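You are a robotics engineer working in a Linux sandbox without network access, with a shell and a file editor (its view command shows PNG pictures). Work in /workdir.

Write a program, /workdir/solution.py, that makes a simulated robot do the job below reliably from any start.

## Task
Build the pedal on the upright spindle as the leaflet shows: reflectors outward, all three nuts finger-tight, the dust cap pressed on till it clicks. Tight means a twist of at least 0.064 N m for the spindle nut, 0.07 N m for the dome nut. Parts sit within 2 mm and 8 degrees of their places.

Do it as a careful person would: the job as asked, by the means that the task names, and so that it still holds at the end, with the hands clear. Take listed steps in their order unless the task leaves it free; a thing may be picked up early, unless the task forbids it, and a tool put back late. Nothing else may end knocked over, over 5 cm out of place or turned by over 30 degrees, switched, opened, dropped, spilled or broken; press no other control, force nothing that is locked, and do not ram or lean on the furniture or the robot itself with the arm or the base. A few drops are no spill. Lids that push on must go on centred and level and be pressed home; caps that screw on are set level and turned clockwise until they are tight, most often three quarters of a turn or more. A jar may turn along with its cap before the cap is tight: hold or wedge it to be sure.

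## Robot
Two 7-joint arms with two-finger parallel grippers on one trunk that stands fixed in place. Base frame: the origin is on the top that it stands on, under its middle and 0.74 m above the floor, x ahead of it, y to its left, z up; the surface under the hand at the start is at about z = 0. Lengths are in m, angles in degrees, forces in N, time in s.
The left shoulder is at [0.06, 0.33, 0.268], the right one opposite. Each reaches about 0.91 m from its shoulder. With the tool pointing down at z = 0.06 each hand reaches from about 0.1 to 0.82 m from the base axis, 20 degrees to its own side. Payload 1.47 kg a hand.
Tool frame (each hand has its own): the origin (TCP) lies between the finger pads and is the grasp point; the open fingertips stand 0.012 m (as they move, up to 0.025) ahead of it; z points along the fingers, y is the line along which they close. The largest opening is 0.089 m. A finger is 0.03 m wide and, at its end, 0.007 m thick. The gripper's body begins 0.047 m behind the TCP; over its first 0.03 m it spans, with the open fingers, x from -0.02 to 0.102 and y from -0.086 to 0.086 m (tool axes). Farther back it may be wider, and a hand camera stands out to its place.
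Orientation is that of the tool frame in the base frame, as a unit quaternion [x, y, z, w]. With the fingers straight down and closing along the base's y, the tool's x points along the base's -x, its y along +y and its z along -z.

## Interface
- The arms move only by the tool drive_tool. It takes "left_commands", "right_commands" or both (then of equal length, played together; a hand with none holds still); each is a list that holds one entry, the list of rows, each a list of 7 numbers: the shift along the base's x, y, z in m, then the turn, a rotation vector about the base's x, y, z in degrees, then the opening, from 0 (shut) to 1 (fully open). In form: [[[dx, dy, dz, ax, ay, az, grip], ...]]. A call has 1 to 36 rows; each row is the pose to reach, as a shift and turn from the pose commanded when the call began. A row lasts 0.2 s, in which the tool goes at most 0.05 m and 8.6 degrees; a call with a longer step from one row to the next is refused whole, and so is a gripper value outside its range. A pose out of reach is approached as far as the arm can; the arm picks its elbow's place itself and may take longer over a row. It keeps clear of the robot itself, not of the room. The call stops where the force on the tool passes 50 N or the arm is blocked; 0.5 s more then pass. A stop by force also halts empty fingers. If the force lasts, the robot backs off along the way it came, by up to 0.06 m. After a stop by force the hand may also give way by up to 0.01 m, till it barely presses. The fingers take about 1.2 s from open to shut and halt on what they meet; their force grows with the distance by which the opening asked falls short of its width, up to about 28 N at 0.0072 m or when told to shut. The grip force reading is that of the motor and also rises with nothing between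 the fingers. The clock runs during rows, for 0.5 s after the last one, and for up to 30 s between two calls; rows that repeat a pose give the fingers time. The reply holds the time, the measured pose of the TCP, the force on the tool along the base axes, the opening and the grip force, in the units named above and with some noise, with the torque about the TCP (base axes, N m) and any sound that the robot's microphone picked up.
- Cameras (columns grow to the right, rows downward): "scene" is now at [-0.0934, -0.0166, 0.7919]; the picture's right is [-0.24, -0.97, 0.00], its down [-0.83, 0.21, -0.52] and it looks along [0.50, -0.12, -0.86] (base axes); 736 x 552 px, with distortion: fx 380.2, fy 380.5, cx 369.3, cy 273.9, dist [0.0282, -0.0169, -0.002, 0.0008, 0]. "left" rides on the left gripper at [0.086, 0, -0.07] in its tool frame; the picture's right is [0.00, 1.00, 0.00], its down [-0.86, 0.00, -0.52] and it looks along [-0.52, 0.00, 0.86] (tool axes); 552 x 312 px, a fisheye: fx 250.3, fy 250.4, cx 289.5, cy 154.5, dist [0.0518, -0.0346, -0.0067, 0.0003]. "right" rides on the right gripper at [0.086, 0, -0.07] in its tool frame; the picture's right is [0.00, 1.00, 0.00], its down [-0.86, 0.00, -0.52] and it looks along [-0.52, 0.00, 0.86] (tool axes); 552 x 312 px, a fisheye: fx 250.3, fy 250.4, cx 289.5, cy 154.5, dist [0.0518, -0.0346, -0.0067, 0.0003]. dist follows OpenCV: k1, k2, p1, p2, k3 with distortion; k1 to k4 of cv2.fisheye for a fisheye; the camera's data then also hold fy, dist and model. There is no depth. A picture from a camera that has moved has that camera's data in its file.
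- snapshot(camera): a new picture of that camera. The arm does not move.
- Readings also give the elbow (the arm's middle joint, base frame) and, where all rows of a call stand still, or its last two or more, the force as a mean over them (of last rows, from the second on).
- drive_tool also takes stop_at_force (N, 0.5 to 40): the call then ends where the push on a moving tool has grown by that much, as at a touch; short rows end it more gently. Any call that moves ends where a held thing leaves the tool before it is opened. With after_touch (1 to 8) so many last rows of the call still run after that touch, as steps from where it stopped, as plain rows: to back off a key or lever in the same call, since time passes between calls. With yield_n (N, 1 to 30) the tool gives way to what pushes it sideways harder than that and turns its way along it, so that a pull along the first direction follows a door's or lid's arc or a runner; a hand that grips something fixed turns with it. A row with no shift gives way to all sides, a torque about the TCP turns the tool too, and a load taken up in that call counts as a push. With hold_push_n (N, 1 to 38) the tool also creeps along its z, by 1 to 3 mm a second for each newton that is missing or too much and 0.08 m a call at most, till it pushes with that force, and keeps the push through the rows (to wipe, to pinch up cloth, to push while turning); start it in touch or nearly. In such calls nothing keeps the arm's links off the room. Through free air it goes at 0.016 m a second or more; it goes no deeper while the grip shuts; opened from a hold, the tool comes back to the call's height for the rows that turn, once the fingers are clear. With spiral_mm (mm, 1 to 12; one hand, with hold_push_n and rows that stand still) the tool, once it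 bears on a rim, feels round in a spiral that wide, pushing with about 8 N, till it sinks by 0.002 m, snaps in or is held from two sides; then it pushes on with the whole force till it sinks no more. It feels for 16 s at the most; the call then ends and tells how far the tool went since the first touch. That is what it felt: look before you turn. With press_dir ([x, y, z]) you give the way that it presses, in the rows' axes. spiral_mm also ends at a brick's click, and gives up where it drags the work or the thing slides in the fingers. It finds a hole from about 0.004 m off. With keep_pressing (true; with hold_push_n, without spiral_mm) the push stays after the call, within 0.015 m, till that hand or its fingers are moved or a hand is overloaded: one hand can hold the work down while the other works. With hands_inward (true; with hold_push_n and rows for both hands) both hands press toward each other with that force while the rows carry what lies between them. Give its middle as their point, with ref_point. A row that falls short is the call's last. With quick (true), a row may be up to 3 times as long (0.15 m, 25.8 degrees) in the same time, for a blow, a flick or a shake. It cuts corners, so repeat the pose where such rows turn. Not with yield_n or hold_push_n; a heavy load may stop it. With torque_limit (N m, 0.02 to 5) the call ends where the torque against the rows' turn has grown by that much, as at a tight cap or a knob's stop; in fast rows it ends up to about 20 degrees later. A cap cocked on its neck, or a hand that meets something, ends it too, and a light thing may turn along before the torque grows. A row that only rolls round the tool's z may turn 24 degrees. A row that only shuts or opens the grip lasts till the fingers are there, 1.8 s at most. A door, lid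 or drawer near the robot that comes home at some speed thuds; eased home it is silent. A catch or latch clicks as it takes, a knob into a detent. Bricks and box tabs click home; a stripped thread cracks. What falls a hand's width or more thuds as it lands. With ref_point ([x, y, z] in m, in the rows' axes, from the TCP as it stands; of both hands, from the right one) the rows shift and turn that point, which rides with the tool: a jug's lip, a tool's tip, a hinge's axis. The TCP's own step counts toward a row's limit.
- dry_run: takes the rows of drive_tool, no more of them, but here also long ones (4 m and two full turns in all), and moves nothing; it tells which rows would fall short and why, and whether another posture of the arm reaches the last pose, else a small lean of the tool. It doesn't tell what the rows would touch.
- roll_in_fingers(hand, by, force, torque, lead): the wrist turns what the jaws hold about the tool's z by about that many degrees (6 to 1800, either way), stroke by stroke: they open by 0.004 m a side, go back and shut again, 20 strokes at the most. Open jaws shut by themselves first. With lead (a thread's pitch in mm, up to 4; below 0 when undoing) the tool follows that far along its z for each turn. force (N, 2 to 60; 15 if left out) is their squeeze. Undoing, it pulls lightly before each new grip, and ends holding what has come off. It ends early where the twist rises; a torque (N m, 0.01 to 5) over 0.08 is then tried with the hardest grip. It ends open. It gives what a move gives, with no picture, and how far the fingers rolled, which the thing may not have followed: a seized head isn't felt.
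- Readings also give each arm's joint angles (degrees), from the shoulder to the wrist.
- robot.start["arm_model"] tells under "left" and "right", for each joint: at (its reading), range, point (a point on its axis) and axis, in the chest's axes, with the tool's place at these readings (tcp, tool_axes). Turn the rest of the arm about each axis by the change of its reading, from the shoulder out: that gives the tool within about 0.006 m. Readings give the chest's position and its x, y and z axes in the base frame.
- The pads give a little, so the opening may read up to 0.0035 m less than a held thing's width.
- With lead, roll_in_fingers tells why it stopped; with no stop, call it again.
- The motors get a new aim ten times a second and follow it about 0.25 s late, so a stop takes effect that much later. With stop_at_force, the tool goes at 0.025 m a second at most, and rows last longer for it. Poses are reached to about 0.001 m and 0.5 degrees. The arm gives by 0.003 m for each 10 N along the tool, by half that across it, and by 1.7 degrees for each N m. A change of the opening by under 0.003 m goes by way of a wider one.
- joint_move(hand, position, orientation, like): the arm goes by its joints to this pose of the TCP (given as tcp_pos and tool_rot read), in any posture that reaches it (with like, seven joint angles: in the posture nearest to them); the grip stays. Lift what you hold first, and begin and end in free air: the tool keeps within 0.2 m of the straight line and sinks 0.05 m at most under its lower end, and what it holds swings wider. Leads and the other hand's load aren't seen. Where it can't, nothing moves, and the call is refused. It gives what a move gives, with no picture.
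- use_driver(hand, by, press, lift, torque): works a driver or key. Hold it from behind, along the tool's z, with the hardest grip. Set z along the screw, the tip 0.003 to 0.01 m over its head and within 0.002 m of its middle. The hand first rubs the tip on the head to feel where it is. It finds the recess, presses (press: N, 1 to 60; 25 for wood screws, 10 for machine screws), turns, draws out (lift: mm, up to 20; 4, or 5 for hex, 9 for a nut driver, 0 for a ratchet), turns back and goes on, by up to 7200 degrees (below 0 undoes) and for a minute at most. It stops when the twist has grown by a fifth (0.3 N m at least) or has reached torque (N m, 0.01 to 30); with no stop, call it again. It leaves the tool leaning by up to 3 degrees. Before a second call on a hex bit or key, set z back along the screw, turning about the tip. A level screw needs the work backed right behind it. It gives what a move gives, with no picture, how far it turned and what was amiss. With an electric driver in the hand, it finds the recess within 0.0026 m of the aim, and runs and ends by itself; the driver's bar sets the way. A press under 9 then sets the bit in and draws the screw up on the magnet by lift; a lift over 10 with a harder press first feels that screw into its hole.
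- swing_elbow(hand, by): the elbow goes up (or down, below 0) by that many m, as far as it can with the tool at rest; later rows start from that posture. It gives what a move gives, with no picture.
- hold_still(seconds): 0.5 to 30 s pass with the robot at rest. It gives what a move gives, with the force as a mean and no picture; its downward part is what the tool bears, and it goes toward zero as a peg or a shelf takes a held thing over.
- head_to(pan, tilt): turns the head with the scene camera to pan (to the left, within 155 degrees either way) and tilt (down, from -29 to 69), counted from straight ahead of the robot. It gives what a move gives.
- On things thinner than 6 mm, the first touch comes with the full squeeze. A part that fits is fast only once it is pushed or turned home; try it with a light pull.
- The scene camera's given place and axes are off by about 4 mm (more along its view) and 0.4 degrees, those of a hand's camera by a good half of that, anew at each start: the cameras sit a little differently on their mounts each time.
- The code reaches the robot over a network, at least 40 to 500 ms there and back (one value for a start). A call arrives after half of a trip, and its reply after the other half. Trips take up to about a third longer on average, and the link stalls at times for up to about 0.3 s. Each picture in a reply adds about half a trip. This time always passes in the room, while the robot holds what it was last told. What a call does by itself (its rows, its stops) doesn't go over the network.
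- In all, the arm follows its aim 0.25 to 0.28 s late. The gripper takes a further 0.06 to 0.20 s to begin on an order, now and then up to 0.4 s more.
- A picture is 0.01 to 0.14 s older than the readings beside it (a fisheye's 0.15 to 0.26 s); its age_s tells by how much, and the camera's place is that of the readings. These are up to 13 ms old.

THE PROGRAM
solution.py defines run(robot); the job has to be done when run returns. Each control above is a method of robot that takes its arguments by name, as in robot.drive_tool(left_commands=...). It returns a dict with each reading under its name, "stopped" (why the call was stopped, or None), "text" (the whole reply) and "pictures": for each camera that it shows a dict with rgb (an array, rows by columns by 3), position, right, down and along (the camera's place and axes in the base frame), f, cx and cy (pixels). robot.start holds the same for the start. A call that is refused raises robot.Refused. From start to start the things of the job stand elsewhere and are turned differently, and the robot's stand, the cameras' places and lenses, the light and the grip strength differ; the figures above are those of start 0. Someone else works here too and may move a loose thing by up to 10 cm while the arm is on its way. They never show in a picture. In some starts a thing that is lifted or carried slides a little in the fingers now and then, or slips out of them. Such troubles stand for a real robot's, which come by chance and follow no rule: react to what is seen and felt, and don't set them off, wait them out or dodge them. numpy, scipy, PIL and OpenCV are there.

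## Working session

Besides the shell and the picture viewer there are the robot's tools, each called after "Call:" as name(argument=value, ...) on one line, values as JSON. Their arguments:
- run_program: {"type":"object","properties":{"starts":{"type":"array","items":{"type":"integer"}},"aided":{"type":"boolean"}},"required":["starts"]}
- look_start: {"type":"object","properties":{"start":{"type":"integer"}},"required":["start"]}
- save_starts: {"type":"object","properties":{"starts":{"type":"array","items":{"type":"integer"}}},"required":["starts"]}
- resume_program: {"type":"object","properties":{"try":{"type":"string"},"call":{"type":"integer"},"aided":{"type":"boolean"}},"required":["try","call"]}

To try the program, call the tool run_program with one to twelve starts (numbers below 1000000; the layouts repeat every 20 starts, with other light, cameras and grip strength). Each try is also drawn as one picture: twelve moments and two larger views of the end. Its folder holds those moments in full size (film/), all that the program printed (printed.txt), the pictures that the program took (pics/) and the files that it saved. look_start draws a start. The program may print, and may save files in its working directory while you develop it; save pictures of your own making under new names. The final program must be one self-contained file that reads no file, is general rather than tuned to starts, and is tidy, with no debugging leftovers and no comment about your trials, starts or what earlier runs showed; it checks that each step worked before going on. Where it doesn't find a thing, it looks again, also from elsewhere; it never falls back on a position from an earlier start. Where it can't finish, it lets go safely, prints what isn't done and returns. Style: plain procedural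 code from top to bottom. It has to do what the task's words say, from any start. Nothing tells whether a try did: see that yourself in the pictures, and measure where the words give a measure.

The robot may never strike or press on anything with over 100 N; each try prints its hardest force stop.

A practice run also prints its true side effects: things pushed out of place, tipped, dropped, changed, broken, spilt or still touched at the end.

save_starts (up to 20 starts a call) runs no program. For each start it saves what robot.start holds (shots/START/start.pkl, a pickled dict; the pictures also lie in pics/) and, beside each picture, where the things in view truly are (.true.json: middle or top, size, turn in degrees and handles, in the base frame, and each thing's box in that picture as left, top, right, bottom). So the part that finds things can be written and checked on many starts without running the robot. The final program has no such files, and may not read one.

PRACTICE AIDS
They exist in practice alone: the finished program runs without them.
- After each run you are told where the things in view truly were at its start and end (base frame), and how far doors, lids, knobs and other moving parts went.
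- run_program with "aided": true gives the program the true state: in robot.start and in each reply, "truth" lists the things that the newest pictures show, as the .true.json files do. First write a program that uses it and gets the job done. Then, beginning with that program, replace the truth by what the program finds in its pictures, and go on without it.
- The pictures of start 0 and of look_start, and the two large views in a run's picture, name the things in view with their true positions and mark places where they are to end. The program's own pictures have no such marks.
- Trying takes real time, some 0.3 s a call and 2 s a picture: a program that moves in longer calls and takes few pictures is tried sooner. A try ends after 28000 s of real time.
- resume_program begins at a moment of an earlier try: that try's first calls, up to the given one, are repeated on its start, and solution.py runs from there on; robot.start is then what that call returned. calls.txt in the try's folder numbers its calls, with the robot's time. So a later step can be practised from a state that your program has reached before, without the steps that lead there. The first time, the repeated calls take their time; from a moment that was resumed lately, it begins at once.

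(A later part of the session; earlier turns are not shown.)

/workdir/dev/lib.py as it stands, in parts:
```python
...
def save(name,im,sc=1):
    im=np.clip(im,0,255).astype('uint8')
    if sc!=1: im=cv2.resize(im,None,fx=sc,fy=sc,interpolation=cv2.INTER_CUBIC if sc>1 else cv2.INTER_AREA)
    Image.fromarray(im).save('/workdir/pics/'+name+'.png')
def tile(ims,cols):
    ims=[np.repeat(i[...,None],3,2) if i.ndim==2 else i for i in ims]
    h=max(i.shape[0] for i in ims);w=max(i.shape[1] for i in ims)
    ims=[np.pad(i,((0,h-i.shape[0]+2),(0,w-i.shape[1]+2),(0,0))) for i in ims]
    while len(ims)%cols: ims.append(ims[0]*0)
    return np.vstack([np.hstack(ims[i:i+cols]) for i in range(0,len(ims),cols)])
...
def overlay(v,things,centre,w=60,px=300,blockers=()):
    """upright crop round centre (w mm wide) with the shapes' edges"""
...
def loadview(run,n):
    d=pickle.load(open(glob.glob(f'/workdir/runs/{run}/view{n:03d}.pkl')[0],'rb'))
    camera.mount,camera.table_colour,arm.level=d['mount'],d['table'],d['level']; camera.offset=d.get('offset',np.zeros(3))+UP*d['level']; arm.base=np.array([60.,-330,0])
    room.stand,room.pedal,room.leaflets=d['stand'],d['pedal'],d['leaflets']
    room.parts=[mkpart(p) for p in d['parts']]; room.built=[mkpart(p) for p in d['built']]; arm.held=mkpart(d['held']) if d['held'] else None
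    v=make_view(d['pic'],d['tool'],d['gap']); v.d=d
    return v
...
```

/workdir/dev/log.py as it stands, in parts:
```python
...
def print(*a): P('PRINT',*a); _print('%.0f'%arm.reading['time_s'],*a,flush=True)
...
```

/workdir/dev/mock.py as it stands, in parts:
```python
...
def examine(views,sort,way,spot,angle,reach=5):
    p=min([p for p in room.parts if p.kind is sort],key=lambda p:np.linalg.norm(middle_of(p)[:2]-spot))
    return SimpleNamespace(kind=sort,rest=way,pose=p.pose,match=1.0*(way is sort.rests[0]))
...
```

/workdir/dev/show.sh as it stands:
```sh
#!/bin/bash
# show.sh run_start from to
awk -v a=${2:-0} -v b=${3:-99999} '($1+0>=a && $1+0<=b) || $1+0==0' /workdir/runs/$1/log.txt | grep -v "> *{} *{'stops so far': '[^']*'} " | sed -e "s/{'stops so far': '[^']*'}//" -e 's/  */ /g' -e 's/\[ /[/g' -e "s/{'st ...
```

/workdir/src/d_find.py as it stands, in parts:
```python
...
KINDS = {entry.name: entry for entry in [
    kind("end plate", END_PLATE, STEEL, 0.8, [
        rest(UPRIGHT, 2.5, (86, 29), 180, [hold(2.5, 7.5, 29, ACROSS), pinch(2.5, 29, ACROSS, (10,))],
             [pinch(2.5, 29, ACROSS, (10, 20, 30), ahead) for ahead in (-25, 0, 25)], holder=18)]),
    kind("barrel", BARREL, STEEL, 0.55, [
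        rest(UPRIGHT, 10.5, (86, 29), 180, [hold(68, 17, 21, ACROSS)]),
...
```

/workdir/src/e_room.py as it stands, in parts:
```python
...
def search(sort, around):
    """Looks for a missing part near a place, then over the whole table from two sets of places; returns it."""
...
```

```bash
cd /workdir; export OMP_NUM_THREADS=1 OPENBLAS_NUM_THREADS=1; dev/show.sh 039_start4 200 640 170 | grep -v mount | head -9; dev/show.sh 039_start7 670 1300 170 | grep -v "mount\|dry" | head -40; dev/show.sh 039_start6 1000 1260 170 | grep -v "mount\|dry" | head -30
```

```text
 201.0 shut gap 20.7 z 75.6 27.9
 203.9 held view 34 0.47 d [-0.3 0. -0. ] rot [0. -0.2 -0.2] foot [420.3 -197.2 50. ] tb [-0.3 0.4 0.2] yaw -92.0 tilt 0
 203.9 picked gap 20.7 lean [0. 0.] foot [420.3 -197.2 50. ] tb [-0.3 0.4 0.2] yaw -92.0 tilt 0
 206.0 INJECT barrel at [348.3 -180.1 225. ]
 206.0 TROUBLE dropped barrel
 206.0 PRINT Trying again: dropped barrel.
 206.0 free_hand
 207.8 take_stock
 284.2 end plate 227 -340 1.01 ; tread 251 -179 0.96 ; tread 471 -416 0.91 ; dust cap 172 -103 1.06 ; reflector 279 -305 0.93 ; reflector 283 -369 0.85 ; small bearing 28
 672.1 held view 88 0.67 d [-0.1 -0.2 -0.1] rot [-0. -0.2 -0.2] foot [227. -302.1 59.7] tb [0. 0.1 0.1] yaw -83.0 tilt 0
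 672.1 picked gap 28.8 lean [-0. -0.] foot [227. -302.1 59.7] tb [0. 0.1 0.1] yaw -83.0 tilt 0
 676.0 INJECT end plate at [279.7 -241.3 122.4]
 676.0 TROUBLE dropped end plate
 676.0 PRINT Trying again: dropped end plate.
 676.0 free_hand
 678.3 take_stock
 762.0 dust cap 402 -196 1.05 ; reflector 276 -264 1.00 ; reflector 283 -328 0.97 ; washer 297 28 1.23 ; spindle nut 302 -39 1.06 ; dome nut 472 -384 0.88 ; dome nut 223 
 762.0 TRUTH [(array([277., -287., 20.]), -25.0, 38)]
 796.1 > swing_elbow {'by': 0.3} z 299.6 side [-0.1 -0.1] F [-0.4, 0.3, 0.9] T [0.03, -0.06, 0.04] gap 89.0 
 804.1 > swing_elbow {'by': 0.3} z 95.0 side [0.7 -1. ] F [-0.1, -0.3, -0.4] T [0.01, 0.0, 0.01] gap 89.0 
 810.1 close end plate views 104 n 3 [277.4 -286.5 20. ] yaw 155 tilt 39 match 0.67 tb [-0.4 -0.5 -0. ] yaw -25.0 tilt 38
 819.3 seat view 107 end plate ABSENT pedal -91.6 [0.4 -0.7] match 0.13 tone 2.45 raised 1.5 turned 0.4 off [0.2 -0.4] tb [-21.2 -156.7 -91.2] yaw -25.0 tilt 38
 835.9 > swing_elbow {'by': 0.3} z 160.0 side [0.2 -0.2] F [-0.6, -0.9, 0.0] T [-0.01, -0.01, -0.04] gap 89.0 
 836.8 seat view 109 end plate ABSENT pedal -91.2 [0.2 -0.3] match 0.16 tone 2.45 raised 0.7 turned 0.7 off [-0. 0.2] tb [-21.6 -157.3 -90.5] yaw -25.0 tilt 38
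 836.8 fit_end_plate
 849.8 seat view 113 tread THERE pedal -91.4 [0.3 -0.7] match 0.96 tone 2.41 raised -0.8 turned 0.3 off [0.3 -0.2] tb [0.4 -0.7 0.3] yaw -92.0 tilt 0
 862.0 seat view 116 tread THERE pedal -91.5 [0.2 -0.8] match 0.91 tone 2.44 raised -0.6 turned 1.6 off [0.4 0. ] tb [-0.3 -0.3 -0.1] yaw 90.0 tilt 180
 876.5 close end plate views 119 n 3 [277.4 -286.4 20.1] yaw 155 tilt 40 match 0.72 tb [-0.4 -0.6 -0.1] yaw -25.0 tilt 38
 876.5 grip None
 876.5 grip None
 876.5 grip None
 876.5 grip None
 876.5 drag
 876.5 TROUBLE the hand can't get at the end plate
 876.5 PRINT Trying again: the hand can't get at the end plate.
 876.5 free_hand
 888.4 seat view 122 end plate ABSENT pedal -91.3 [0.2 -0.4] match 0.20 tone 2.44 raised 3.1 turned -0.0 off [-0.1 -0.1] tb [-21.3 -157.2 -92.9] yaw -25.0 tilt 38
 904.0 seat view 124 end plate ABSENT pedal -91.5 [0.3 -0.4] match 0.16 tone 2.44 raised 1.8 turned 0.7 off [-0.1 -0.2] tb [-21.3 -157.2 -91.5] yaw -25.0 tilt 38
 904.0 fit_end_plate
 912.8 > swing_elbow {'by': 0.3} z 159.5 side [0. -0.1] F [0.4, -0.3, 1.3] T [0.05, -0.04, 0.02] gap 89.0 
 919.5 seat view 128 tread THERE pedal -91.6 [0.3 -0.7] match 0.91 tone 2.25 raised -0.4 turned -0.4 off [0.4 0. ] tb [0.1 -0.4 -0.1] yaw -92.0 tilt 0
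 931.6 seat view 131 tread THERE pedal -91.4 [0.4 -0.7] match 0.96 tone 2.35 raised -0.4 turned 1.6 off [0.2 -0.1] tb [-0.4 -0. -0.1] yaw 90.0 tilt 180
 947.0 close end plate views 134 n 3 [277.4 -286.5 20.1] yaw 155 tilt 39 match 0.78 tb [-0.4 -0.5 -0.1] yaw -25.0 tilt 38
 947.0 grip None
 947.0 grip None
 947.0 grip None
 947.0 grip None
 947.0 drag
 947.0 TROUBLE the hand can't get at the end plate
1002.4 INJECT reflector at [328.9 -153.4 219.6]
1002.4 TROUBLE dropped reflector
1002.4 PRINT Trying again: dropped reflector.
1002.4 free_hand
1004.7 take_stock
1083.1 end plate 292 -269 1.07 ; dust cap 389 -127 1.12 ; reflector 345 -304 0.95 ; washer 292 40 1.12 ; spindle nut 292 -27 1.04 ; dome nut 193 -241 0.96 ; dome nut 244 
1083.1 TRUTH [(array([345., -304., 41.]), -1.0, 0), (array([309., -192., 2.]), -79.0, 90)]
1083.1 fit_reflector
1095.2 > swing_elbow {'by': 0.3} z 300.8 side [0.1 -0.3] F [0.4, -0.6, 0.1] T [-0.01, -0.04, -0.01] gap 88.6 
1107.4 seat view 153 tread THERE pedal 88.6 [0.2 -0.7] match 0.85 tone 2.44 raised -0.5 turned 0.7 off [0.1 0. ] tb [-0.2 -0.4 -0. ] yaw 89.0 tilt 180
1122.8 close reflector views 156 n 3 [345.4 -304.5 40.5] yaw -2 tilt 0 match 1.28 tb [-0.4 0.5 0.5] yaw -1.0 tilt 0
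1122.8 grip yaw 88 lean 0 point [0. 0. 17.4] roll 89 clear [6, 6]
1139.2 shut gap 2.5 z 82.1 25.5
1143.0 held view 160 0.59 d [-0. 0.1 -0. ] rot [-0. -0. 0.3] foot [344.1 -304.8 40. ] tb [-0.1 0.8 0.5] yaw -2.0 tilt 0
1143.0 picked gap 2.5 lean [-0.2 -0.2] foot [344.1 -304.8 40. ] tb [-0.1 0.8 0.5] yaw -2.0 tilt 0
1149.1 held view 161 0.70 d [-0.1 0.1 -0. ] rot [-0. -0.1 0.1] foot [299.1 -92.9 154. ] tb [-0.1 0. 0.5] yaw 90.0 tilt 0
1152.3 held view 162 0.68 d [-0. -0.2 -0. ] rot [0.1 -0. -0.1] foot [299.3 -92.5 117.2] tb [-0.1 0.5 0.3] yaw 90.0 tilt 0
1158.9 > f2.0 row 12 z 179.6 side [0.1 0. ] F [0.1, -0.3, 1.3] T [0.01, -0.01, -0.02] gap 2.5 foot [299.7 -92.5 107.5] tb [-0.5 0.6 -0. ] yaw 90.0 tilt 0
1162.9 > f2.0 row 10 z 179.6 side [-0.1 0.7] F [0.0, -0.1, 1.2] T [0.0, 0.01, -0.04] gap 2.5 foot [299.1 -92.6 107.5] tb [-0.2 0.6 -0. ] yaw 90.0 tilt 0
1168.5 in [-0.4 -0.3 -4.1] foot [298.9 -93.5 103.9] tb [-0. 0.5 -0.4] yaw 90.0 tilt 0
1173.2 slid foot [299.2 -93.8 71.9] tb [-0.3 -0.2 0.6] yaw 90.0 tilt 0
1186.5 seat view 163 reflector THERE pedal 88.7 [0.3 -0.8] match 1.13 tone 2.24 raised -1.4 turned 0.9 off [0.2 0.8] tb [0.5 0.2 0.4] yaw 90.0 tilt 0
1186.5 fit_reflector
1200.1 seat view 165 tread THERE pedal 89.0 [0.5 -0.8] match 0.82 tone 2.33 raised -0.3 turned -2.1 off [0. 0.4] tb [-0.6 -0.1 -0.3] yaw -92.0 tilt 0
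1218.8 close reflector views 168 n 3 [309. -191.6 1.5] yaw 41 L tilt 0 match 1.54 tb [-0. -0.4 0.5] yaw -79.0 tilt 90
1218.8 grip None
1218.8 grip None
1218.8 grip None
1218.8 grip None
1218.8 drag
```

```bash
cd /workdir; export OMP_NUM_THREADS=1 OPENBLAS_NUM_THREADS=1; cat > dev/cv.py <<'E'
# cv.py cols run:n:x,y,z[:w] ...
exec(open('/workdir/dev/lib.py').read())
ims=[]
for a in sys.argv[2:]:
    r,ns,c,*w=a.split(':')
    for n in ns.split(','):
        v=loadview(r,int(n)); ims.append(overlay(v,[],eval(c),float(w[0]) if w else 160,280))
save('pv',tile(ims,int(sys.argv[1])))
E
python3 dev/cv.py 4 039_start8:50,51:461,-73,18 039_start4:35,42:490,-210,36:200 039_start7:104,105:277,-287,20 039_start6:168,169:309,-192,10:220
```

```text
(no output)
```

View /workdir/pics/pv.png

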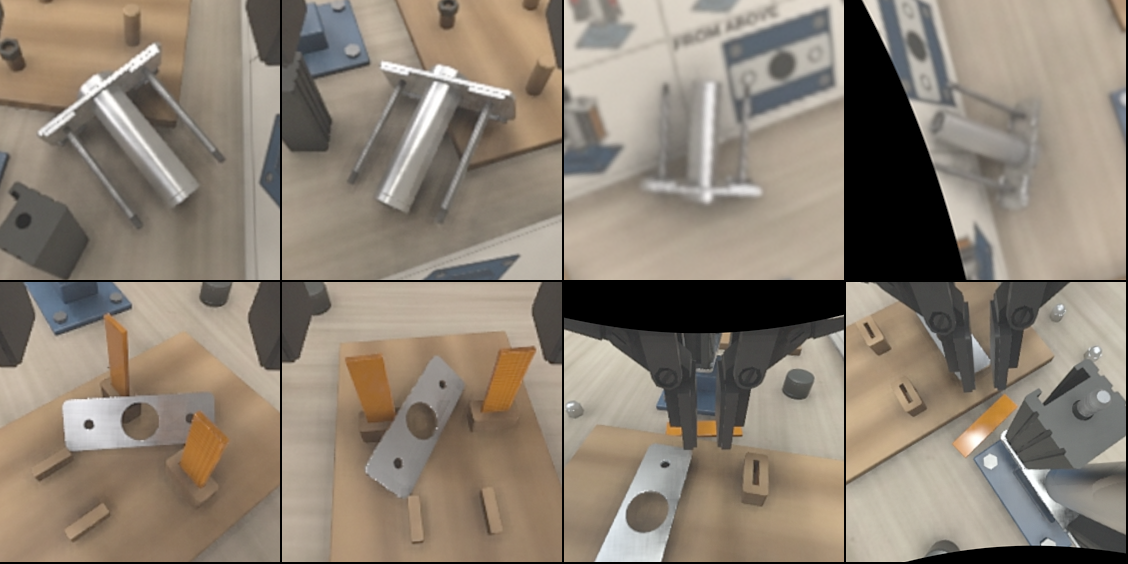

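```bash
cd /workdir; dev/show.sh 039_start5 1050 2850 150 | grep -v "mount\|dry\|> f2.0\|swing\|grip None\|seat view.*tread" | awk '/held view/{n++; if(n>3) next} !/held view/{n=0} /> f5/{m++; if(m>3) next} !/> f5/{m=0} {print}' | head -60; echo; dev/show.sh 039_start9 2240 2920 150 | grep -v "mount\|dry\|> f2.0\|swing\|grip None\|seat view.*tread" | awk '/> f5/{m++; if(m>2) next} !/> f5/{m=0} {print}' | head -50
```

```text
1057.0 end plate 225 -284 1.07 ; dust cap 16 -207 0.99 ; reflector 279 -316 0.99 ; washer 245 59 1.03 ; spindle nut 245 -9 1.04 ; dome nut 141 -82 1.0
1057.0 TRUTH [(array([279., -317., 41.]), 0.0, 0), (array([296., -161., 2.]), 177.0, 90)]
1057.0 fit_reflector
1096.3 close reflector views 159 n 3 [279.4 -317.4 40.5] yaw 1 tilt 0 match 1.21 tb [-0.4 0.4 0.5] yaw 0.0 tilt 0
1096.3 grip yaw -89 lean -0 point [0. 0. 17.4] roll -74 clear [6, 6]
1109.7 shut gap 2.8 z 82.0 25.0
1113.2 held view 163 0.55 d [-0.1 0.1 -0. ] rot [-0.1 -0.1 0.1] foot [278.6 -317.8 40.1] tb [0.2 0.5 0.4] yaw 0.0 tilt 1
1113.2 picked gap 2.8 lean [0. 0.3] foot [278.6 -317.8 40.1] tb [0.2 0.5 0.4] yaw 0.0 tilt 1
1118.9 held view 164 0.69 d [0.1 -0.1 0. ] rot [0. 0.1 -0.1] foot [248.4 -94.8 151.9] tb [-0.4 -0.4 0.6] yaw 88.0 tilt 0
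1122.0 held view 165 0.62 d [-0.1 -0.2 -0. ] rot [0.1 -0.1 -0.2] foot [250.2 -94.8 115. ] tb [-0.1 -0.2 0.5] yaw 88.0 tilt 0
1132.9 in [0.2 -0.6 -4.6] foot [249.8 -94.5 103.4] tb [0.3 0.5 0.1] yaw 87.0 tilt 0
1138.0 slid foot [249.7 -94.3 70.8] tb [0.4 0.2 0.7] yaw 87.0 tilt 0
1149.6 seat view 166 reflector THERE pedal 88.1 [0.3 -1.1] match 1.31 tone 1.87 raised -0.5 turned -0.2 off [0.4 -0. ] tb [0.8 -0.9 -0.6] yaw 88.0 til
1149.6 fit_reflector
1184.4 close reflector views 171 n 3 [296.2 -160.9 1.5] yaw -50 L tilt 0 match 1.75 tb [-0.2 -0.1 0.5] yaw 177.0 tilt 90
1184.4 grip yaw -93 lean 45 point [-14. 0. 22.] roll -75 clear [2, 6]
1200.2 > f2 row 6 z 29.3 side [0.4 -0.1] F [0.0, -0.5, 1.9] T [0.0, 0.02, 0.02] gap 24.6 
1206.3 held view 175 0.71 d [-0.1 0.1 -0.1] rot [-0.2 -0.2 1.1] foot [294.1 -191. 91.9] tb [-0.6 0.5 0.6] yaw 82.0 tilt 90
1206.3 picked gap 16.2 lean [-2.9 1. ] foot [294.1 -191. 91.9] tb [-0.6 0.5 0.6] yaw 82.0 tilt 90
1217.2 held view 176 0.52 d [0.1 -0. 0. ] rot [-0. 0.1 -0. ] foot [247.4 -168. 153.3] tb [0.6 0.1 0.2] yaw 87.0 tilt 179
1220.3 held view 177 0.54 d [0.1 -0.3 0.1] rot [0.1 0. -0.3] foot [247.2 -167.7 116.6] tb [-0.1 -0.3 -0.1] yaw 87.0 tilt 179
1249.8 held view 178 0.65 d [0.1 0.1 0. ] rot [-0. 0.1 0.1] foot [246.1 -168.1 109.3] tb [-0.3 -0.9 0.2] yaw 87.0 tilt 179
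1340.5 in [0.6 0.3 -4.6] foot [247.4 -168.2 103.5] tb [0.4 -1.9 0. ] yaw 88.0 tilt 175
1344.0 slid foot [247.3 -168.4 94.8] tb [0.6 -1.7 -0.3] yaw 88.0 tilt 175
1345.4 > {} {'heard': 'thud'} z 155.2 side [0. 0.] F [-0.7, -0.5, 0.3] T [0.01, -0.04, 0.01] gap 25.4 
1357.5 seat view 181 reflector ABSENT pedal 88.3 [-0.7 0.3] match 0.63 tone -0.25 raised 1.1 turned 3.4 off [-0.2 -0.3] tb [4.3 73.8 -2.1] yaw 87.0 ti
1379.2 seat view 183 reflector ABSENT pedal 86.8 [0.2 -0.3] match 0.40 tone -0.25 raised 1.7 turned -0.6 off [-0.5 0.7] tb [3.6 74.2 -2.7] yaw 87.0 ti
1379.2 take_stock
1458.7 end plate 225 -284 1.07 ; dust cap 16 -207 0.99 ; washer 245 59 1.03 ; spindle nut 245 -9 1.04 ; dome nut 141 -82 1.02 ; dome nut 318 -381 0.89
1458.7 TRUTH [(array([250., -93., 76.]), 87.0, 0), (array([303., -205., 8.]), 90.0, 101)]
1458.7 fit_reflector
1496.9 close reflector views 205 n 3 [303. -204.9 8.3] yaw -83 L tilt 12 match 1.35 tb [0. -0.1 -0.3] yaw 90.0 tilt 101
1496.9 grip yaw -110 lean 34 point [-12. 0. 22.] roll -28 clear [4, 6]
1516.5 > joint_move {'position': [0.35342432086718, -0.1781678905789727, 0.39972301645808067], 'orientation': [0.7753726746346163, 0.557411731529717, 
1530.5 shut gap 16.0 z 34.6 28.0
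1535.2 held view 209 0.50 d [-0. -0. 0.] rot [0. 0. -0.2] foot [291.7 -233.1 86.6] tb [0.4 0.2 -0.7] yaw 82.0 tilt 102
1535.2 picked gap 16.0 lean [-5.8 10.9] foot [291.7 -233.1 86.6] tb [0.4 0.2 -0.7] yaw 82.0 tilt 102
1535.2 put_down 0.0
1540.6 held view 210 0.60 d [-0.1 0. 0. ] rot [0. -0. 0.] foot [358. -144.6 24. ] tb [0.1 0.1 -0. ] yaw 6.0 tilt 90
1546.0 > f2.5 row 11 z 28.6 side [-0.1 -0.3] F [0.2, -0.1, 0.2] T [0.01, 0.04, -0.01] gap 16.0 foot [358.3 -144.4 2.9] tb [-0.3 -0.1 -0.9] yaw 6.0 til
1565.8 close reflector views 211 n 3 [358.3 -113.9 1.5] yaw 99 L tilt 0 match 1.79 tb [-0.3 -0.1 0.5] yaw -178.0 tilt 90
1565.8 grip yaw -90 lean 45 point [-14. 0. 22.] roll 107 clear [6, 6]
1580.0 > f2 row 7 z 28.5 side [-0.1 -0.1] F [-0.5, -0.9, 0.9] T [0.03, -0.02, -0.02] gap 24.7 
1585.3 held view 215 0.67 d [-0. 0. 0.] rot [0.1 -0.1 -0.4] foot [358.3 -144.2 21.5] tb [0. 0.7 0.4] yaw 53.0 tilt 90
1585.3 picked gap 16.0 lean [0.5 -0.4] foot [358.3 -144.2 21.5] tb [0. 0.7 0.4] yaw 53.0 tilt 90
1601.0 held view 216 0.58 d [0. 0.2 0.1] rot [-0. -0. 0.3] foot [246.3 -166.4 152.8] tb [0.5 -0.7 -0.3] yaw -91.0 tilt 180
1603.9 held view 217 0.58 d [-0.1 0.1 0.1] rot [-0. -0.1 0.2] foot [246.6 -167.2 116.2] tb [0.2 0.2 -0.7] yaw -91.0 tilt 180
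1630.9 held view 218 0.58 d [0.3 0.2 0. ] rot [-0. 0.2 0.2] foot [245.6 -167.4 110. ] tb [0.2 -1.5 -0.5] yaw -91.0 tilt 178
1652.6 in [-1.3 -0.7 -5.1] foot [244.7 -167.6 103.1] tb [0.3 -2.4 0.4] yaw -91.0 tilt 175
1655.7 slid foot [245.5 -167.6 95.6] tb [-0.5 -2.4 -0.1] yaw -91.0 tilt 175
1656.9 > {} {'heard': 'thud'} z 156.0 side [0. 0.] F [-0.5, -0.2, 0.6] T [0.02, 0.01, -0.02] gap 25.6 
1669.4 > joint_move {'position': [0.30926269819096136, -0.11272886731576713, 0.39983408519509617], 'orientation': [-0.6423115301728867, 0.766442891709
1681.9 seat view 219 reflector ABSENT pedal 86.4 [0.1 -0. ] match 0.45 tone 2.34 raised 1.5 turned 2.0 off [-0.8 0.1] tb [4.3 74.6 -2.5] yaw 87.0 tilt
1699.2 seat view 221 reflector ABSENT pedal 86.4 [0.2 0. ] match 0.26 tone 2.34 raised 0.2 turned 4.9 off [-1.1 0.1] tb [4.4 74.3 -1.4] yaw 87.0 tilt 
1699.2 take_stock
1777.1 end plate 225 -284 1.07 ; dust cap 16 -207 0.99 ; washer 245 59 1.03 ; spindle nut 245 -9 1.04 ; dome nut 141 -82 1.02 ; dome nut 318 -381 0.89
1777.1 TRUTH [(array([250., -92., 76.]), 87.0, 0), (array([255., -206., 2.]), 7.0, 90)]
1777.1 fit_reflector
1815.2 close reflector views 243 n 3 [254.4 -205.7 1.5] yaw -38 L tilt 0 match 1.69 tb [0.6 -0.3 0.5] yaw 7.0 tilt 90
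1815.2 drag

2246.6 > {} {'heard': 'thud'} z 185.8 side [218.5 -464.8] F [0.7, 0.4, 0.2] T [0.0, -0.05, 0.0] gap 38.8 
2246.6 INJECT dust cap at [348.1 -379.6 185.8]
2246.6 TROUBLE dropped dust cap
2246.6 PRINT Trying again: dropped dust cap.
2246.6 free_hand
2249.3 take_stock
2350.9 reflector 379 -502 1.13 ; reflector 380 -566 0.98 ; washer 254 -217 1.05 ; spindle nut 258 -285 0.96 ; dust cap 476 -378 0.92 
2350.9 TRUTH [(array([477., -379., 10.]), -42.0, 180)]
2350.9 fit_dust_cap
2350.9 square_pedal
2372.8 > joint_move {'position': [0.38698227968689064, -0.368318168442408, 0.40088176318253876], 'orientation': [0.341985041583584, 0.9397049652921527
2385.6 close dust cap views 233 n 3 [476.8 -378.7 9.7] yaw -7 L2 tilt 0 match 0.78 tb [0.2 -0.3 0.3] yaw -42.0 tilt 180
2385.6 grip yaw -37 lean -15 point [-6. 0. 18.9] roll -149 clear [5, 6]
2420.2 > f2 row 6 z 27.9 side [-0.1 0.3] F [0.3, 0.1, -0.7] T [0.01, 0.02, 0.01] gap 34.0 
2422.7 shut gap 25.0 z 28.2 28.2
2427.1 held view 237 0.50 d [0. 0. 0.] rot [-0. -0.1 0. ] foot [476.3 -378.9 88.5] tb [-0.3 -0.1 0.3] yaw -42.0 tilt 180
2427.1 picked gap 25.0 lean [-0. -0.] foot [476.3 -378.9 88.5] tb [-0.3 -0.1 0.3] yaw -42.0 tilt 180
2427.1 put_down 65
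2436.9 held view 238 0.53 d [-0. 0. -0.] rot [0. -0. -0.] foot [137.7 95.3 38.8] tb [0.4 -0.1 0.3] yaw 42.0 tilt 115
2442.8 > f2.5 row 10 z 32.3 side [-0.5 0.2] F [0.7, -0.5, 0.5] T [0.0, 0.01, -0.02] gap 25.0 foot [136.5 96.7 18.6] tb [0.6 -0.5 0.5] yaw 42.0 tilt 11
2464.8 close dust cap views 239 n 3 [134.5 96.1 12.5] yaw 59 L tilt 0 match 0.87 tb [0.5 -0.1 0.5] yaw -33.0 tilt 90
2464.8 grip yaw -123 lean 0 point [0. 0. 18.9] roll 21 clear [6, 6]
2480.2 shut gap 24.8 z 31.2 27.4
2484.4 held view 243 0.45 d [-0.3 -0. -0.3] rot [-0. -0. -0.] foot [139.5 104.1 32.6] tb [-0.2 0.1 0.4] yaw -32.0 tilt 90
2484.4 picked gap 24.8 lean [0. 0.] foot [139.5 104.1 32.6] tb [-0.2 0.1 0.4] yaw -32.0 tilt 90
2484.4 put_down 0.0
2500.6 held view 244 0.54 d [-0.3 0.1 -1.8] rot [0. 0.1 0.1] foot [126.4 -568.1 35.4] tb [-0.3 -0.4 0.7] yaw 139.0 tilt 88
2506.6 > f2.5 row 8 z 29.1 side [1.2 -0.7] F [-0.1, 0.8, 0.1] T [-0.02, 0.03, -0.01] gap 24.4 foot [127. -568.9 12.5] tb [0.1 -0.6 0.6] yaw 139.0 tilt
2525.7 close dust cap views 245 n 3 [131. -561.9 12.5] yaw -130 L tilt 0 match 0.92 tb [1. 0.9 -0.5] yaw 150.0 tilt 90
2525.7 grip yaw 60 lean -20 point [-6. 0. 18.9] roll 60 clear [4, 6]
2543.8 > f2 row 7 z 28.3 side [-0.2 -0.1] F [-0.3, -0.1, 0.0] T [-0.01, 0.0, 0.0] gap 33.8 
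2546.3 shut gap 24.8 z 29.5 28.2
2550.5 held view 249 0.62 d [0. -0.1 0.1] rot [0. 0.1 -0. ] foot [136.3 -553.4 60.9] tb [0.5 0.9 0.1] yaw 150.0 tilt 90
2550.5 picked gap 24.8 lean [-0. -0.] foot [136.3 -553.4 60.9] tb [0.5 0.9 0.1] yaw 150.0 tilt 90
2550.5 put_down 72
2559.4 held view 250 0.55 d [0. 0.1 0. ] rot [-0. 0. 0.1] foot [163.9 -553.4 24.5] tb [0.6 1. -1.8] yaw -133.0 tilt 162
2565.4 > f2.5 row 10 z 30.5 side [-0.4 0.1] F [-0.3, 0.1, 1.0] T [-0.01, -0.03, 0.01] gap 24.8 foot [163.7 -554.4 3.9] tb [0.8 1. -1.2] yaw -133.0 til
2605.4 close dust cap views 251 n 6 [164.5 -552.1 9.8] yaw 30 tilt 0 match 0.90 tb [-0.5 -0.9 0.2] yaw -132.0 tilt 180
2605.4 grip yaw -0 lean -0 point [0. 0. 18.4] roll 123 clear [6, 6]
2620.0 shut gap 25.3 z 32.3 27.7
2624.3 held view 258 0.57 d [-0.2 0.1 -1.6] rot [-0. 0.5 -0. ] foot [164.8 -551.6 21.2] tb [0.1 -0.4 -0.9] yaw -132.0 tilt 180
2624.3 picked gap 25.3 lean [0. -0.] foot [164.8 -551.6 21.2] tb [0.1 -0.4 -0.9] yaw -132.0 tilt 180
2631.0 held view 259 0.49 d [-0.2 -0. -0.1] rot [-0. 0. 0.] foot [347.3 -380.2 151.5] tb [0.7 -0.8 -1.2] yaw -41.0 tilt 179
2634.4 held view 260 0.43 d [0.2 0.1 0.2] rot [-0. 0. -0.] foot [347.3 -381.2 137.7] tb [0.7 -0.9 -1.4] yaw -41.0 tilt 179
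2638.0 > f5 row 3 z 163.2 side [0.1 0.5] F [-0.2, 0.4, 1.5] T [0.01, 0.02, -0.01] gap 25.3 foot [348.9 -380.1 132.5] tb [0.1 -1. -1.2] yaw -41.0 tilt 
2643.5 > f5 row 7 z 163.0 side [0.5 0.6] F [0.1, -0.2, 0.0] T [0.0, 0.0, -0.03] gap 25.3 foot [348.7 -380.6 132.3] tb [0.3 -0.5 -1. ] yaw -41.0 tilt 1
2913.4 TROUBLE the dust cap sticks on its way down
2913.4 PRINT Trying again: the dust cap sticks on its way down.
2913.4 free_hand
2915.3 put_down
```

```bash
cd /workdir; export OMP_NUM_THREADS=1 OPENBLAS_NUM_THREADS=1; sed -i 's/160,280/160,int(os.environ.get("PX",280))/' dev/cv.py; grep -h "close dust cap" runs/039_start10/log.txt runs/039_start15/log.txt | cut -c1-150; PX=170 python3 dev/cv.py 6 039_start9:233,234,235:477,-379,10:45 039_start9:239,240,241:134,96,12:45 039_start9:245,246,247:131,-562,12:45 039_start9:251,252,253,254,255,256:164,-552,10:45;  dev/show.sh 039_start5 1815 2850 150 | grep -v "mount\|dry\|> f2.0\|swing\|grip None\|seat view.*tread\|held view\|end plate 2\|joint_m\|PRINT\|free_hand\|take_stock" | awk '/> f5/{m++; if(m>1) next} !/> f5/{m=0} {print}' | head -32
```

```text
2007.0    close dust cap views 223 n 3  [332.7 -90.4   9.8] yaw 12  tilt 0 match 1.00 true-bel [0.3 0.4 0.2] yaw -53.0 tilt 0
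2137.6    close dust cap views 243 n 3  [345.9 -96.5   9.7] yaw -14  tilt 0 match 1.03 true-bel [ 0.1 -0.5  0.3] yaw -48.0 tilt 0
2077.4    close dust cap views 190 n 3  [156.6  30.8   9.7] yaw -8  tilt 0 match 1.01 true-bel [0.4 0.2 0.3] yaw 78.0 tilt 0
1815.2 close reflector views 243 n 3 [254.4 -205.7 1.5] yaw -38 L tilt 0 match 1.69 tb [0.6 -0.3 0.5] yaw 7.0 tilt 90
1815.2 drag
1849.4 > f3 row 31 z 31.2 side [0.5 -0.3] F [1.0, -0.9, 1.0] T [0.03, 0.02, 0.04] gap 0.0 
1853.7 > {'hold_push_n': 3} z 31.0 side [43.2 11.1] F [-1.4, -0.4, 3.6] T [-0.02, 0.03, -0.03] gap 0.0 
1873.6 close reflector views 246 n 3 [294.1 -193.5 1.5] yaw -104 L tilt 0 match 1.20 tb [-9.1 -2.5 0.5] yaw 16.0 tilt 90
1873.6 grip yaw 14 lean 20 point [-14. 0. 22.] roll 172 clear [4, 6]
1890.5 > f2 row 7 z 29.4 side [-0.1 -0.2] F [-0.3, 0.4, 1.6] T [-0.01, -0.01, -0.01] gap 24.7 
1896.0 picked gap 16.1 lean [-1.6 0.3] foot [265.1 -200.6 32.3] tb [-8.7 -2.8 -0.2] yaw 25.0 tilt 90
1896.0 put_down 0.0
1931.5 close reflector views 252 n 3 [354.9 -150.1 1.5] yaw -31 L tilt 0 match 1.38 tb [-0.9 -2.9 0.5] yaw -120.0 tilt 90
1931.5 grip yaw -119 lean 45 point [-14. 0. 22.] roll -35 clear [3, 6]
1947.3 > f2 row 5 z 29.4 side [-0.2 -0.2] F [-0.2, -0.1, -0.1] T [-0.03, -0.02, 0.01] gap 25.4 
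1953.6 picked gap 15.7 lean [-2.6 0.1] foot [340. -177.7 96.6] tb [-1.2 -1.6 6.6] yaw 150.0 tilt 90
1974.4 in [0.9 -0.1 -6.2] foot [246.9 -167. 102.1] tb [0.2 -6.2 3.4] yaw 85.0 tilt 4
1978.3 slid foot [247.2 -166.5 85.7] tb [-0.1 -6.7 2.8] yaw 85.0 tilt 4
1992.6 seat view 259 reflector ABSENT pedal 87.1 [0.2 0.3] match 0.39 tone 2.39 raised 1.0 turned 1.8 off [-0.6 -0.3] tb [4.3 74.4 -2.1] yaw 87.0 tilt
2013.0 seat view 261 reflector ABSENT pedal 86.6 [0.2 0.1] match 0.37 tone 2.39 raised 2.1 turned 0.5 off [-0.1 0.1] tb [4.2 75.1 -3.1] yaw 87.0 tilt 
2085.9 TRUTH [(array([250., -92., 76.]), 87.0, 0), (array([242., -235., 12.]), -115.0, 90)]
2085.9 fit_reflector
2127.7 close reflector views 283 n 3 [241.6 -234.9 11.5] yaw 80 L tilt 0 match 1.76 tb [0.4 -0.1 0.5] yaw -115.0 tilt 90
2127.7 grip yaw -47 lean 30 point [-14. 0. 22.] roll -103 clear [2, 6]
2154.8 > f2 row 7 z 39.8 side [0.8 -0.2] F [0.7, -0.4, 0.9] T [-0.03, 0.01, -0.02] gap 24.4 
2160.1 picked gap 15.8 lean [-2.4 -0.8] foot [264. -257.1 69.5] tb [-0. -0.1 0.2] yaw -116.0 tilt 90
2160.1 put_down 0.0
2171.2 > f2.5 row 7 z 30.8 side [-0.3 -0.1] F [-0.9, 0.0, 0.9] T [0.0, -0.02, -0.02] gap 15.8 foot [357.6 -176.8 2.8] tb [0.3 0.3 -0.7] yaw -170.0 til
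2186.3 close reflector views 289 n 3 [358. -146.3 1.5] yaw 33 L tilt 0 match 1.76 tb [-0. 0.3 0.5] yaw 180.0 tilt 90
2186.3 grip yaw 89 lean 45 point [-14. 0. 22.] roll 126 clear [6, 6]
2198.6 > f2 row 6 z 29.5 side [0.3 0.1] F [0.5, 0.0, 0.3] T [0.01, -0.02, -0.02] gap 25.4 
2204.0 picked gap 16.1 lean [-3.3 -0.2] foot [357.9 -176.3 20.7] tb [-0.2 -0.2 0.1] yaw -179.0 tilt 90
2239.0 in [0.1 0.1 -5.3] foot [246. -166.7 103. ] tb [-0. -2.3 0.5] yaw 92.0 tilt 174
2411.1 TROUBLE the reflector sticks on its way down
2413.9 put_down
```

View /workdir/pics/pv.png

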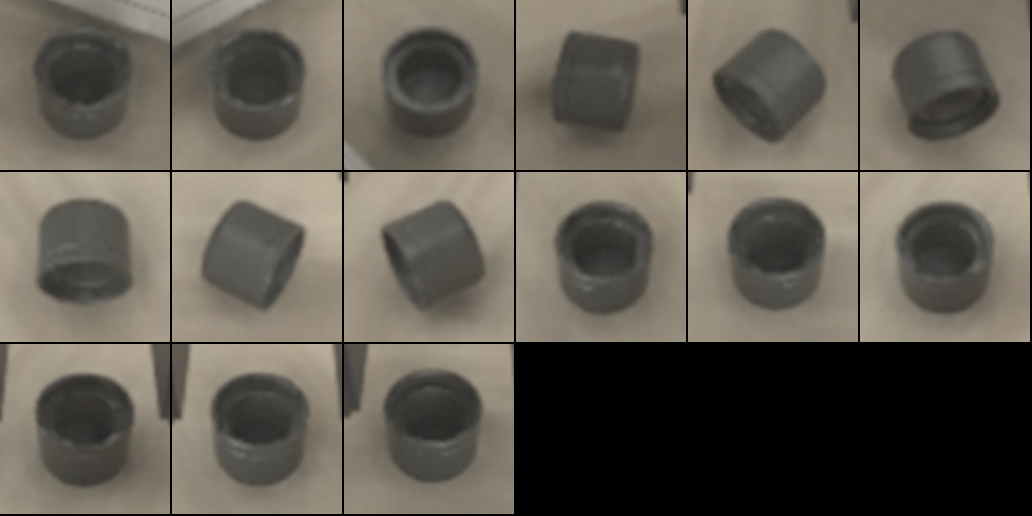

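```bash
cd /workdir; export OMP_NUM_THREADS=1 OPENBLAS_NUM_THREADS=1; dev/show.sh 039_start13 2090 2480 150 | grep -v "mount\|dry\|> f2.0\|swing\|grip None\|seat view.*tread\|held view\|end plate 2\|joint_m\|PRINT\|free_hand\|take_stock" | head -24; grep -h "hangs lower" runs/039*/log.txt | awk '{printf "%s ",$5}'; cat > dev/t83.py <<'E'
exec(open('/workdir/dev/lib.py').read())
import re
S=[]
for f in sorted(glob.glob('/workdir/runs/0[23]*/log.txt')):
    for l in open(f):
        m=re.search(r'close dust cap views (\d+) n (\d).*?\[([^]]*)\].*true-bel \[([^]]*)\] yaw \S+ tilt (\d+)',l)
        if m and int(m[2]):
            c=np.array(m[3].split(),float)+np.array(m[4].split(),float); S.append((f.split('/')[-2],int(m[1]),c,int(m[5])))
out=[];K=KINDS['dust cap']
for run,n,c,tilt in S:
    if tilt==0 and sum(o[3]==0 for o in out)>=14: continue
    V=[loadview(run,j) for j in range(n,n+3)]
    p=examine(V,K,K.rests[round(tilt/90)],c[:2],0,4)
    out.append((run,n,p.pose,tilt))
pickle.dump(out,open('/workdir/data/caps.pkl','wb')); print([(o[0],o[1],o[3]) for o in out if o[3]])
E
python3 dev/t83.py
```

```text
2095.2 > {'hold_push_n': 3} z 147.1 side [0.5 0.8] F [0.5, 0.5, 3.9] T [0.0, -0.02, 0.0] gap 0.0 
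2097.8 pushed -1.1
2097.8 seat view 213 dome nut THERE pedal 79.7 [-0.8 0.1] match 0.00 tone 1.59 raised -1.1 turned 0.0 off [-0. 0.] tb [0.7 -0.4 0.6] yaw 151.0 tilt 0
2097.8 fit_dome_nut
2113.7 close dome nut views 215 n 3 [330.5 -77.7 6.5] yaw 21 tilt 0 match 1.18 tb [0.5 -0.3 0.5] yaw 21.0 tilt 0
2113.7 grip yaw -219 lean -0 point [-12. 0. 18.6] roll 80 clear [4, 6]
2127.4 shut gap 12.7 z 29.0 27.5
2130.9 picked gap 12.7 lean [-0. 0.] foot [329.6 -78.2 29.8] tb [0.4 0.2 -0.4] yaw 21.0 tilt 0
2130.9 put_down 0.0
2145.1 > f2.5 row 9 z 28.9 side [1.5 0.5] F [-0.1, -0.1, 0.1] T [0.0, 0.0, 0.02] gap 12.7 foot [133.7 -121.1 0.2] tb [0.3 0.1 0.2] yaw -1.0 tilt 0
2166.9 close dome nut views 221 n 3 [133.5 -121.5 6.5] yaw -2 tilt 0 match 1.07 tb [0.5 0.5 0.5] yaw -1.0 tilt 0
2166.9 grip yaw 28 lean -0 point [8. 0. 21.4] roll -127 clear [6, 6]
2173.8 TROUBLE the dome nut is not where it was
2190.2 close dome nut views 225 n 0 NOT THERE [133.5 -121.5 6.5] yaw -2 tilt 0 match 1.07 tb [-18.5 81.5 0.5] yaw 5.0 tilt 0
2190.2 search
2246.6 close dome nut views 233 n 3 [115. -40.5 6.5] yaw 11 tilt 0 match 1.17 tb [-0. 0.5 0.5] yaw 5.0 tilt 0
2246.6 grip yaw -154 lean -30 point [7. 0. 18.6] roll 58 clear [6, 4]
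2256.2 TROUBLE the dome nut is not where it was
2277.9 close dome nut views 237 n 3 [115. -40.3 6.5] yaw 5 tilt 0 match 1.08 tb [0. 0.3 0.5] yaw 5.0 tilt 0
2277.9 grip yaw -175 lean -30 point [7. 0. 18.6] roll 83 clear [6, 4]
2286.2 TROUBLE the dome nut is not where it was
2308.9 close dome nut views 241 n 3 [115. -40.6 6.5] yaw 3 tilt 0 match 1.22 tb [-0. 0.6 0.5] yaw 5.0 tilt 0
2308.9 grip yaw -237 lean -30 point [7. 0. 18.6] roll 128 clear [6, 4]
2321.8 TROUBLE the dome nut is not where it was
0.1 1.9 0.2 1.3 0.4 1.6 0.2 0.9 [('039_start9', 233, 180), ('039_start9', 239, 90), ('039_start9', 245, 90), ('039_start9', 251, 180), ('039_start9', 262, 180)]
```

```bash
cd /workdir; for r in 10 13 15 9; do grep -B3 -A4 "hangs lower" runs/039_start$r/log.txt | sed -e "s/{'stops so far': '[^']*'}//" -e 's/  */ /g' -e "s/{'stop_at_force': \([0-9.]*\)}/f\1/" -e 's/side.*foot/foot/' | grep -v "^--\|stroke" | awk '/held view/{h=$0; next} h{print h; h=""} {print}' | cut -c1-130 | grep -v "hold_push\|torque"; done 2>&1 | head -44
```

```text
1307.0 held view 177 0.48 d [-0.1 0. -0.1] rot [-0. 0. 0.] foot [248. -51.4 125.9] true-bel [-1.1 0.3 -0.5] yaw 1.0 tilt 0
1313.5 > f2.5 row 14 force z 145.2 foot [249.2 -47.1 117.7] true-bel [-0.3 0. -0.3] yaw 1.0 tilt 0
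1313.5 hangs lower by 0.1
1318.5 > f2.5 row 13 force z 142.6 foot [247.4 -50.3 115.1] true-bel [-0.4 0.3 0.4] yaw 1.0 tilt 0
1318.5 in [-0.5 0.1 -2.5] foot [247.4 -50.3 115.1] true-bel [-0.4 0.3 0.4] yaw 1.0 tilt 0
1744.0 held view 214 0.52 d [ 0. -0.1 -0. ] rot [ 0. 0. -0.1] foot [ 245.1 -108.9 125.9] true-bel [-0.1 -0.1 -1.5] yaw 117.0 tilt 
1749.3 > f2.5 row 9 force b z 145.4 foot [ 247.4 -105.5 119.4] true-bel [ 0.6 -0.5 -2. ] yaw 117.0 tilt 0
1749.3 hangs lower by 1.9
1754.5 > f2.5 row 13 force z 143.0 foot [ 245.4 -108.5 115.1] true-bel [ 0.6 -0.5 0.4] yaw 117.0 tilt 0
1754.5 in [ 0.3 0.2 -2.4] foot [ 245.4 -108.5 115.1] true-bel [ 0.6 -0.5 0.4] yaw 117.0 tilt 0
1876.0 held view 208 0.46 d [-0.1 0. -0.1] rot [-0. 0. -0.] foot [ 251.8 -104. 126.6] true-bel [ 0.2 -0.1 -0.1] yaw 175.0 tilt 0
1882.6 > f2.5 row 15 force z 145.8 foot [254. -97.7 117.8] true-bel [-0. -0.4 -0.3] yaw 175.0 tilt 0
1882.6 hangs lower by 0.2
1885.9 > f2.5 row 6 force b z 145.6 foot [ 251.6 -100.6 117.3] true-bel [-0.6 -0.3 0.2] yaw 175.0 tilt 0
1890.5 in [ 0.6 -0.1 -2.5] foot [ 251.3 -101.9 115.1] true-bel [-0.3 -0.1 0.4] yaw 175.0 tilt 0
2437.9 held view 260 0.45 d [ 0. -0. -0.] rot [-0. 0. -0.] foot [ 242. -159.3 124.8] true-bel [-0. 0.2 -1.3] yaw 169.0 tilt 0
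2443.2 > f2.5 row 10 force z 143.6 foot [ 243.6 -157. 118.8] true-bel [ 0.4 -0.1 -1.3] yaw 169.0 tilt 0
2443.2 hangs lower by 1.3
2447.4 > f2.5 row 11 force z 140.9 foot [ 241.2 -159.1 114.8] true-bel [-0.2 0. 0.6] yaw 169.0 tilt 0
2447.4 in [-0.7 -0.4 -2.7] foot [ 241.2 -159.1 114.8] true-bel [-0.2 0. 0.6] yaw 169.0 tilt 0
1518.2 held view 168 0.38 d [-0.1 0. -0.1] rot [ 0. 0. -0.] foot [348.4 -51.5 125.5] true-bel [-0.4 -0.4 -0.1] yaw -59.0 tilt 0
1525.0 > f2.5 row 14 force z 144.6 foot [349.7 -47.8 117.9] true-bel [-0.7 -0.1 -0.5] yaw -59.0 tilt 0
1525.0 hangs lower by 0.4
1530.1 > f2.5 row 13 force z 141.6 foot [348.1 -51.3 114.5] true-bel [-0.1 0.3 -0.1] yaw -59.0 tilt 0
1530.1 in [ 0.1 0.3 -3. ] foot [348.1 -51.3 114.5] true-bel [-0.1 0.3 -0.1] yaw -59.0 tilt 0
1795.3 held view 181 0.38 d [0.1 0.1 0.1] rot [ 0. -0. 0.] foot [ 343.1 -108.7 126.5] true-bel [-0.2 -0.2 -1. ] yaw -126.0 tilt 0
1801.7 > f2.5 row 13 force z 145.0 foot [ 341.5 -111.3 119. ] true-bel [ 0.5 0.3 -1.6] yaw -126.0 tilt 0
1801.7 hangs lower by 1.6
1806.2 > f2.5 row 11 force z 143.0 foot [ 343.5 -108.5 115.5] true-bel [ 0.5 0.5 -0. ] yaw -126.0 tilt 1
1806.2 in [-0.9 0.5 -2. ] foot [ 343.5 -108.5 115.5] true-bel [ 0.5 0.5 -0. ] yaw -126.0 tilt 1
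1169.5 held view 136 0.43 d [-0.1 -0. -0.1] rot [-0. 0. 0.] foot [ 343. -352.6 126.3] true-bel [ 0. -0.4 0.2] yaw -112.0 tilt 0
1176.2 > f2.5 row 11 force z 146.4 foot [ 342.5 -354.8 117.8] true-bel [ 0.5 -0.2 -0.3] yaw -112.0 tilt 0
1176.2 hangs lower by 0.2
1180.4 > f2.5 row 8 force b z 146.6 foot [ 344.6 -352.5 117.8] true-bel [ 0.4 -0.5 -0.3] yaw -112.0 tilt 0
1185.2 > f2.5 row 11 force z 144.2 foot [ 343.4 -351.3 115.3] true-bel [0.6 0.3 0.1] yaw -112.0 tilt 0
1185.2 in [-0.6 -0. -2.3] foot [ 343.4 -351.3 115.3] true-bel [0.6 0.3 0.1] yaw -112.0 tilt 0
1878.0 held view 200 0.33 d [-0.1 0.1 -0.1] rot [-0. -0. 0.] foot [ 349.9 -409.6 125.6] true-bel [ 0.1 -0.4 -0.1] yaw 4.0 tilt 0
1884.7 > f2.5 row 12 force z 145.4 foot [ 349. -413.2 118.1] true-bel [ 0. 0.2 -0.6] yaw 4.0 tilt 0
1884.7 hangs lower by 0.9
1888.4 > f2.5 row 6 force b z 145.6 foot [ 349.9 -411.1 117.4] true-bel [0.1 0. 0.1] yaw 5.0 tilt 0
1893.7 > f2.5 row 13 force z 142.6 foot [ 350.7 -408.8 114.4] true-bel [ 0.3 -0.2 1. ] yaw 4.0 tilt 0
1893.7 in [ 0.9 0.3 -2.8] foot [ 350.7 -408.8 114.4] true-bel [ 0.3 -0.2 1. ] yaw 4.0 tilt 0
```

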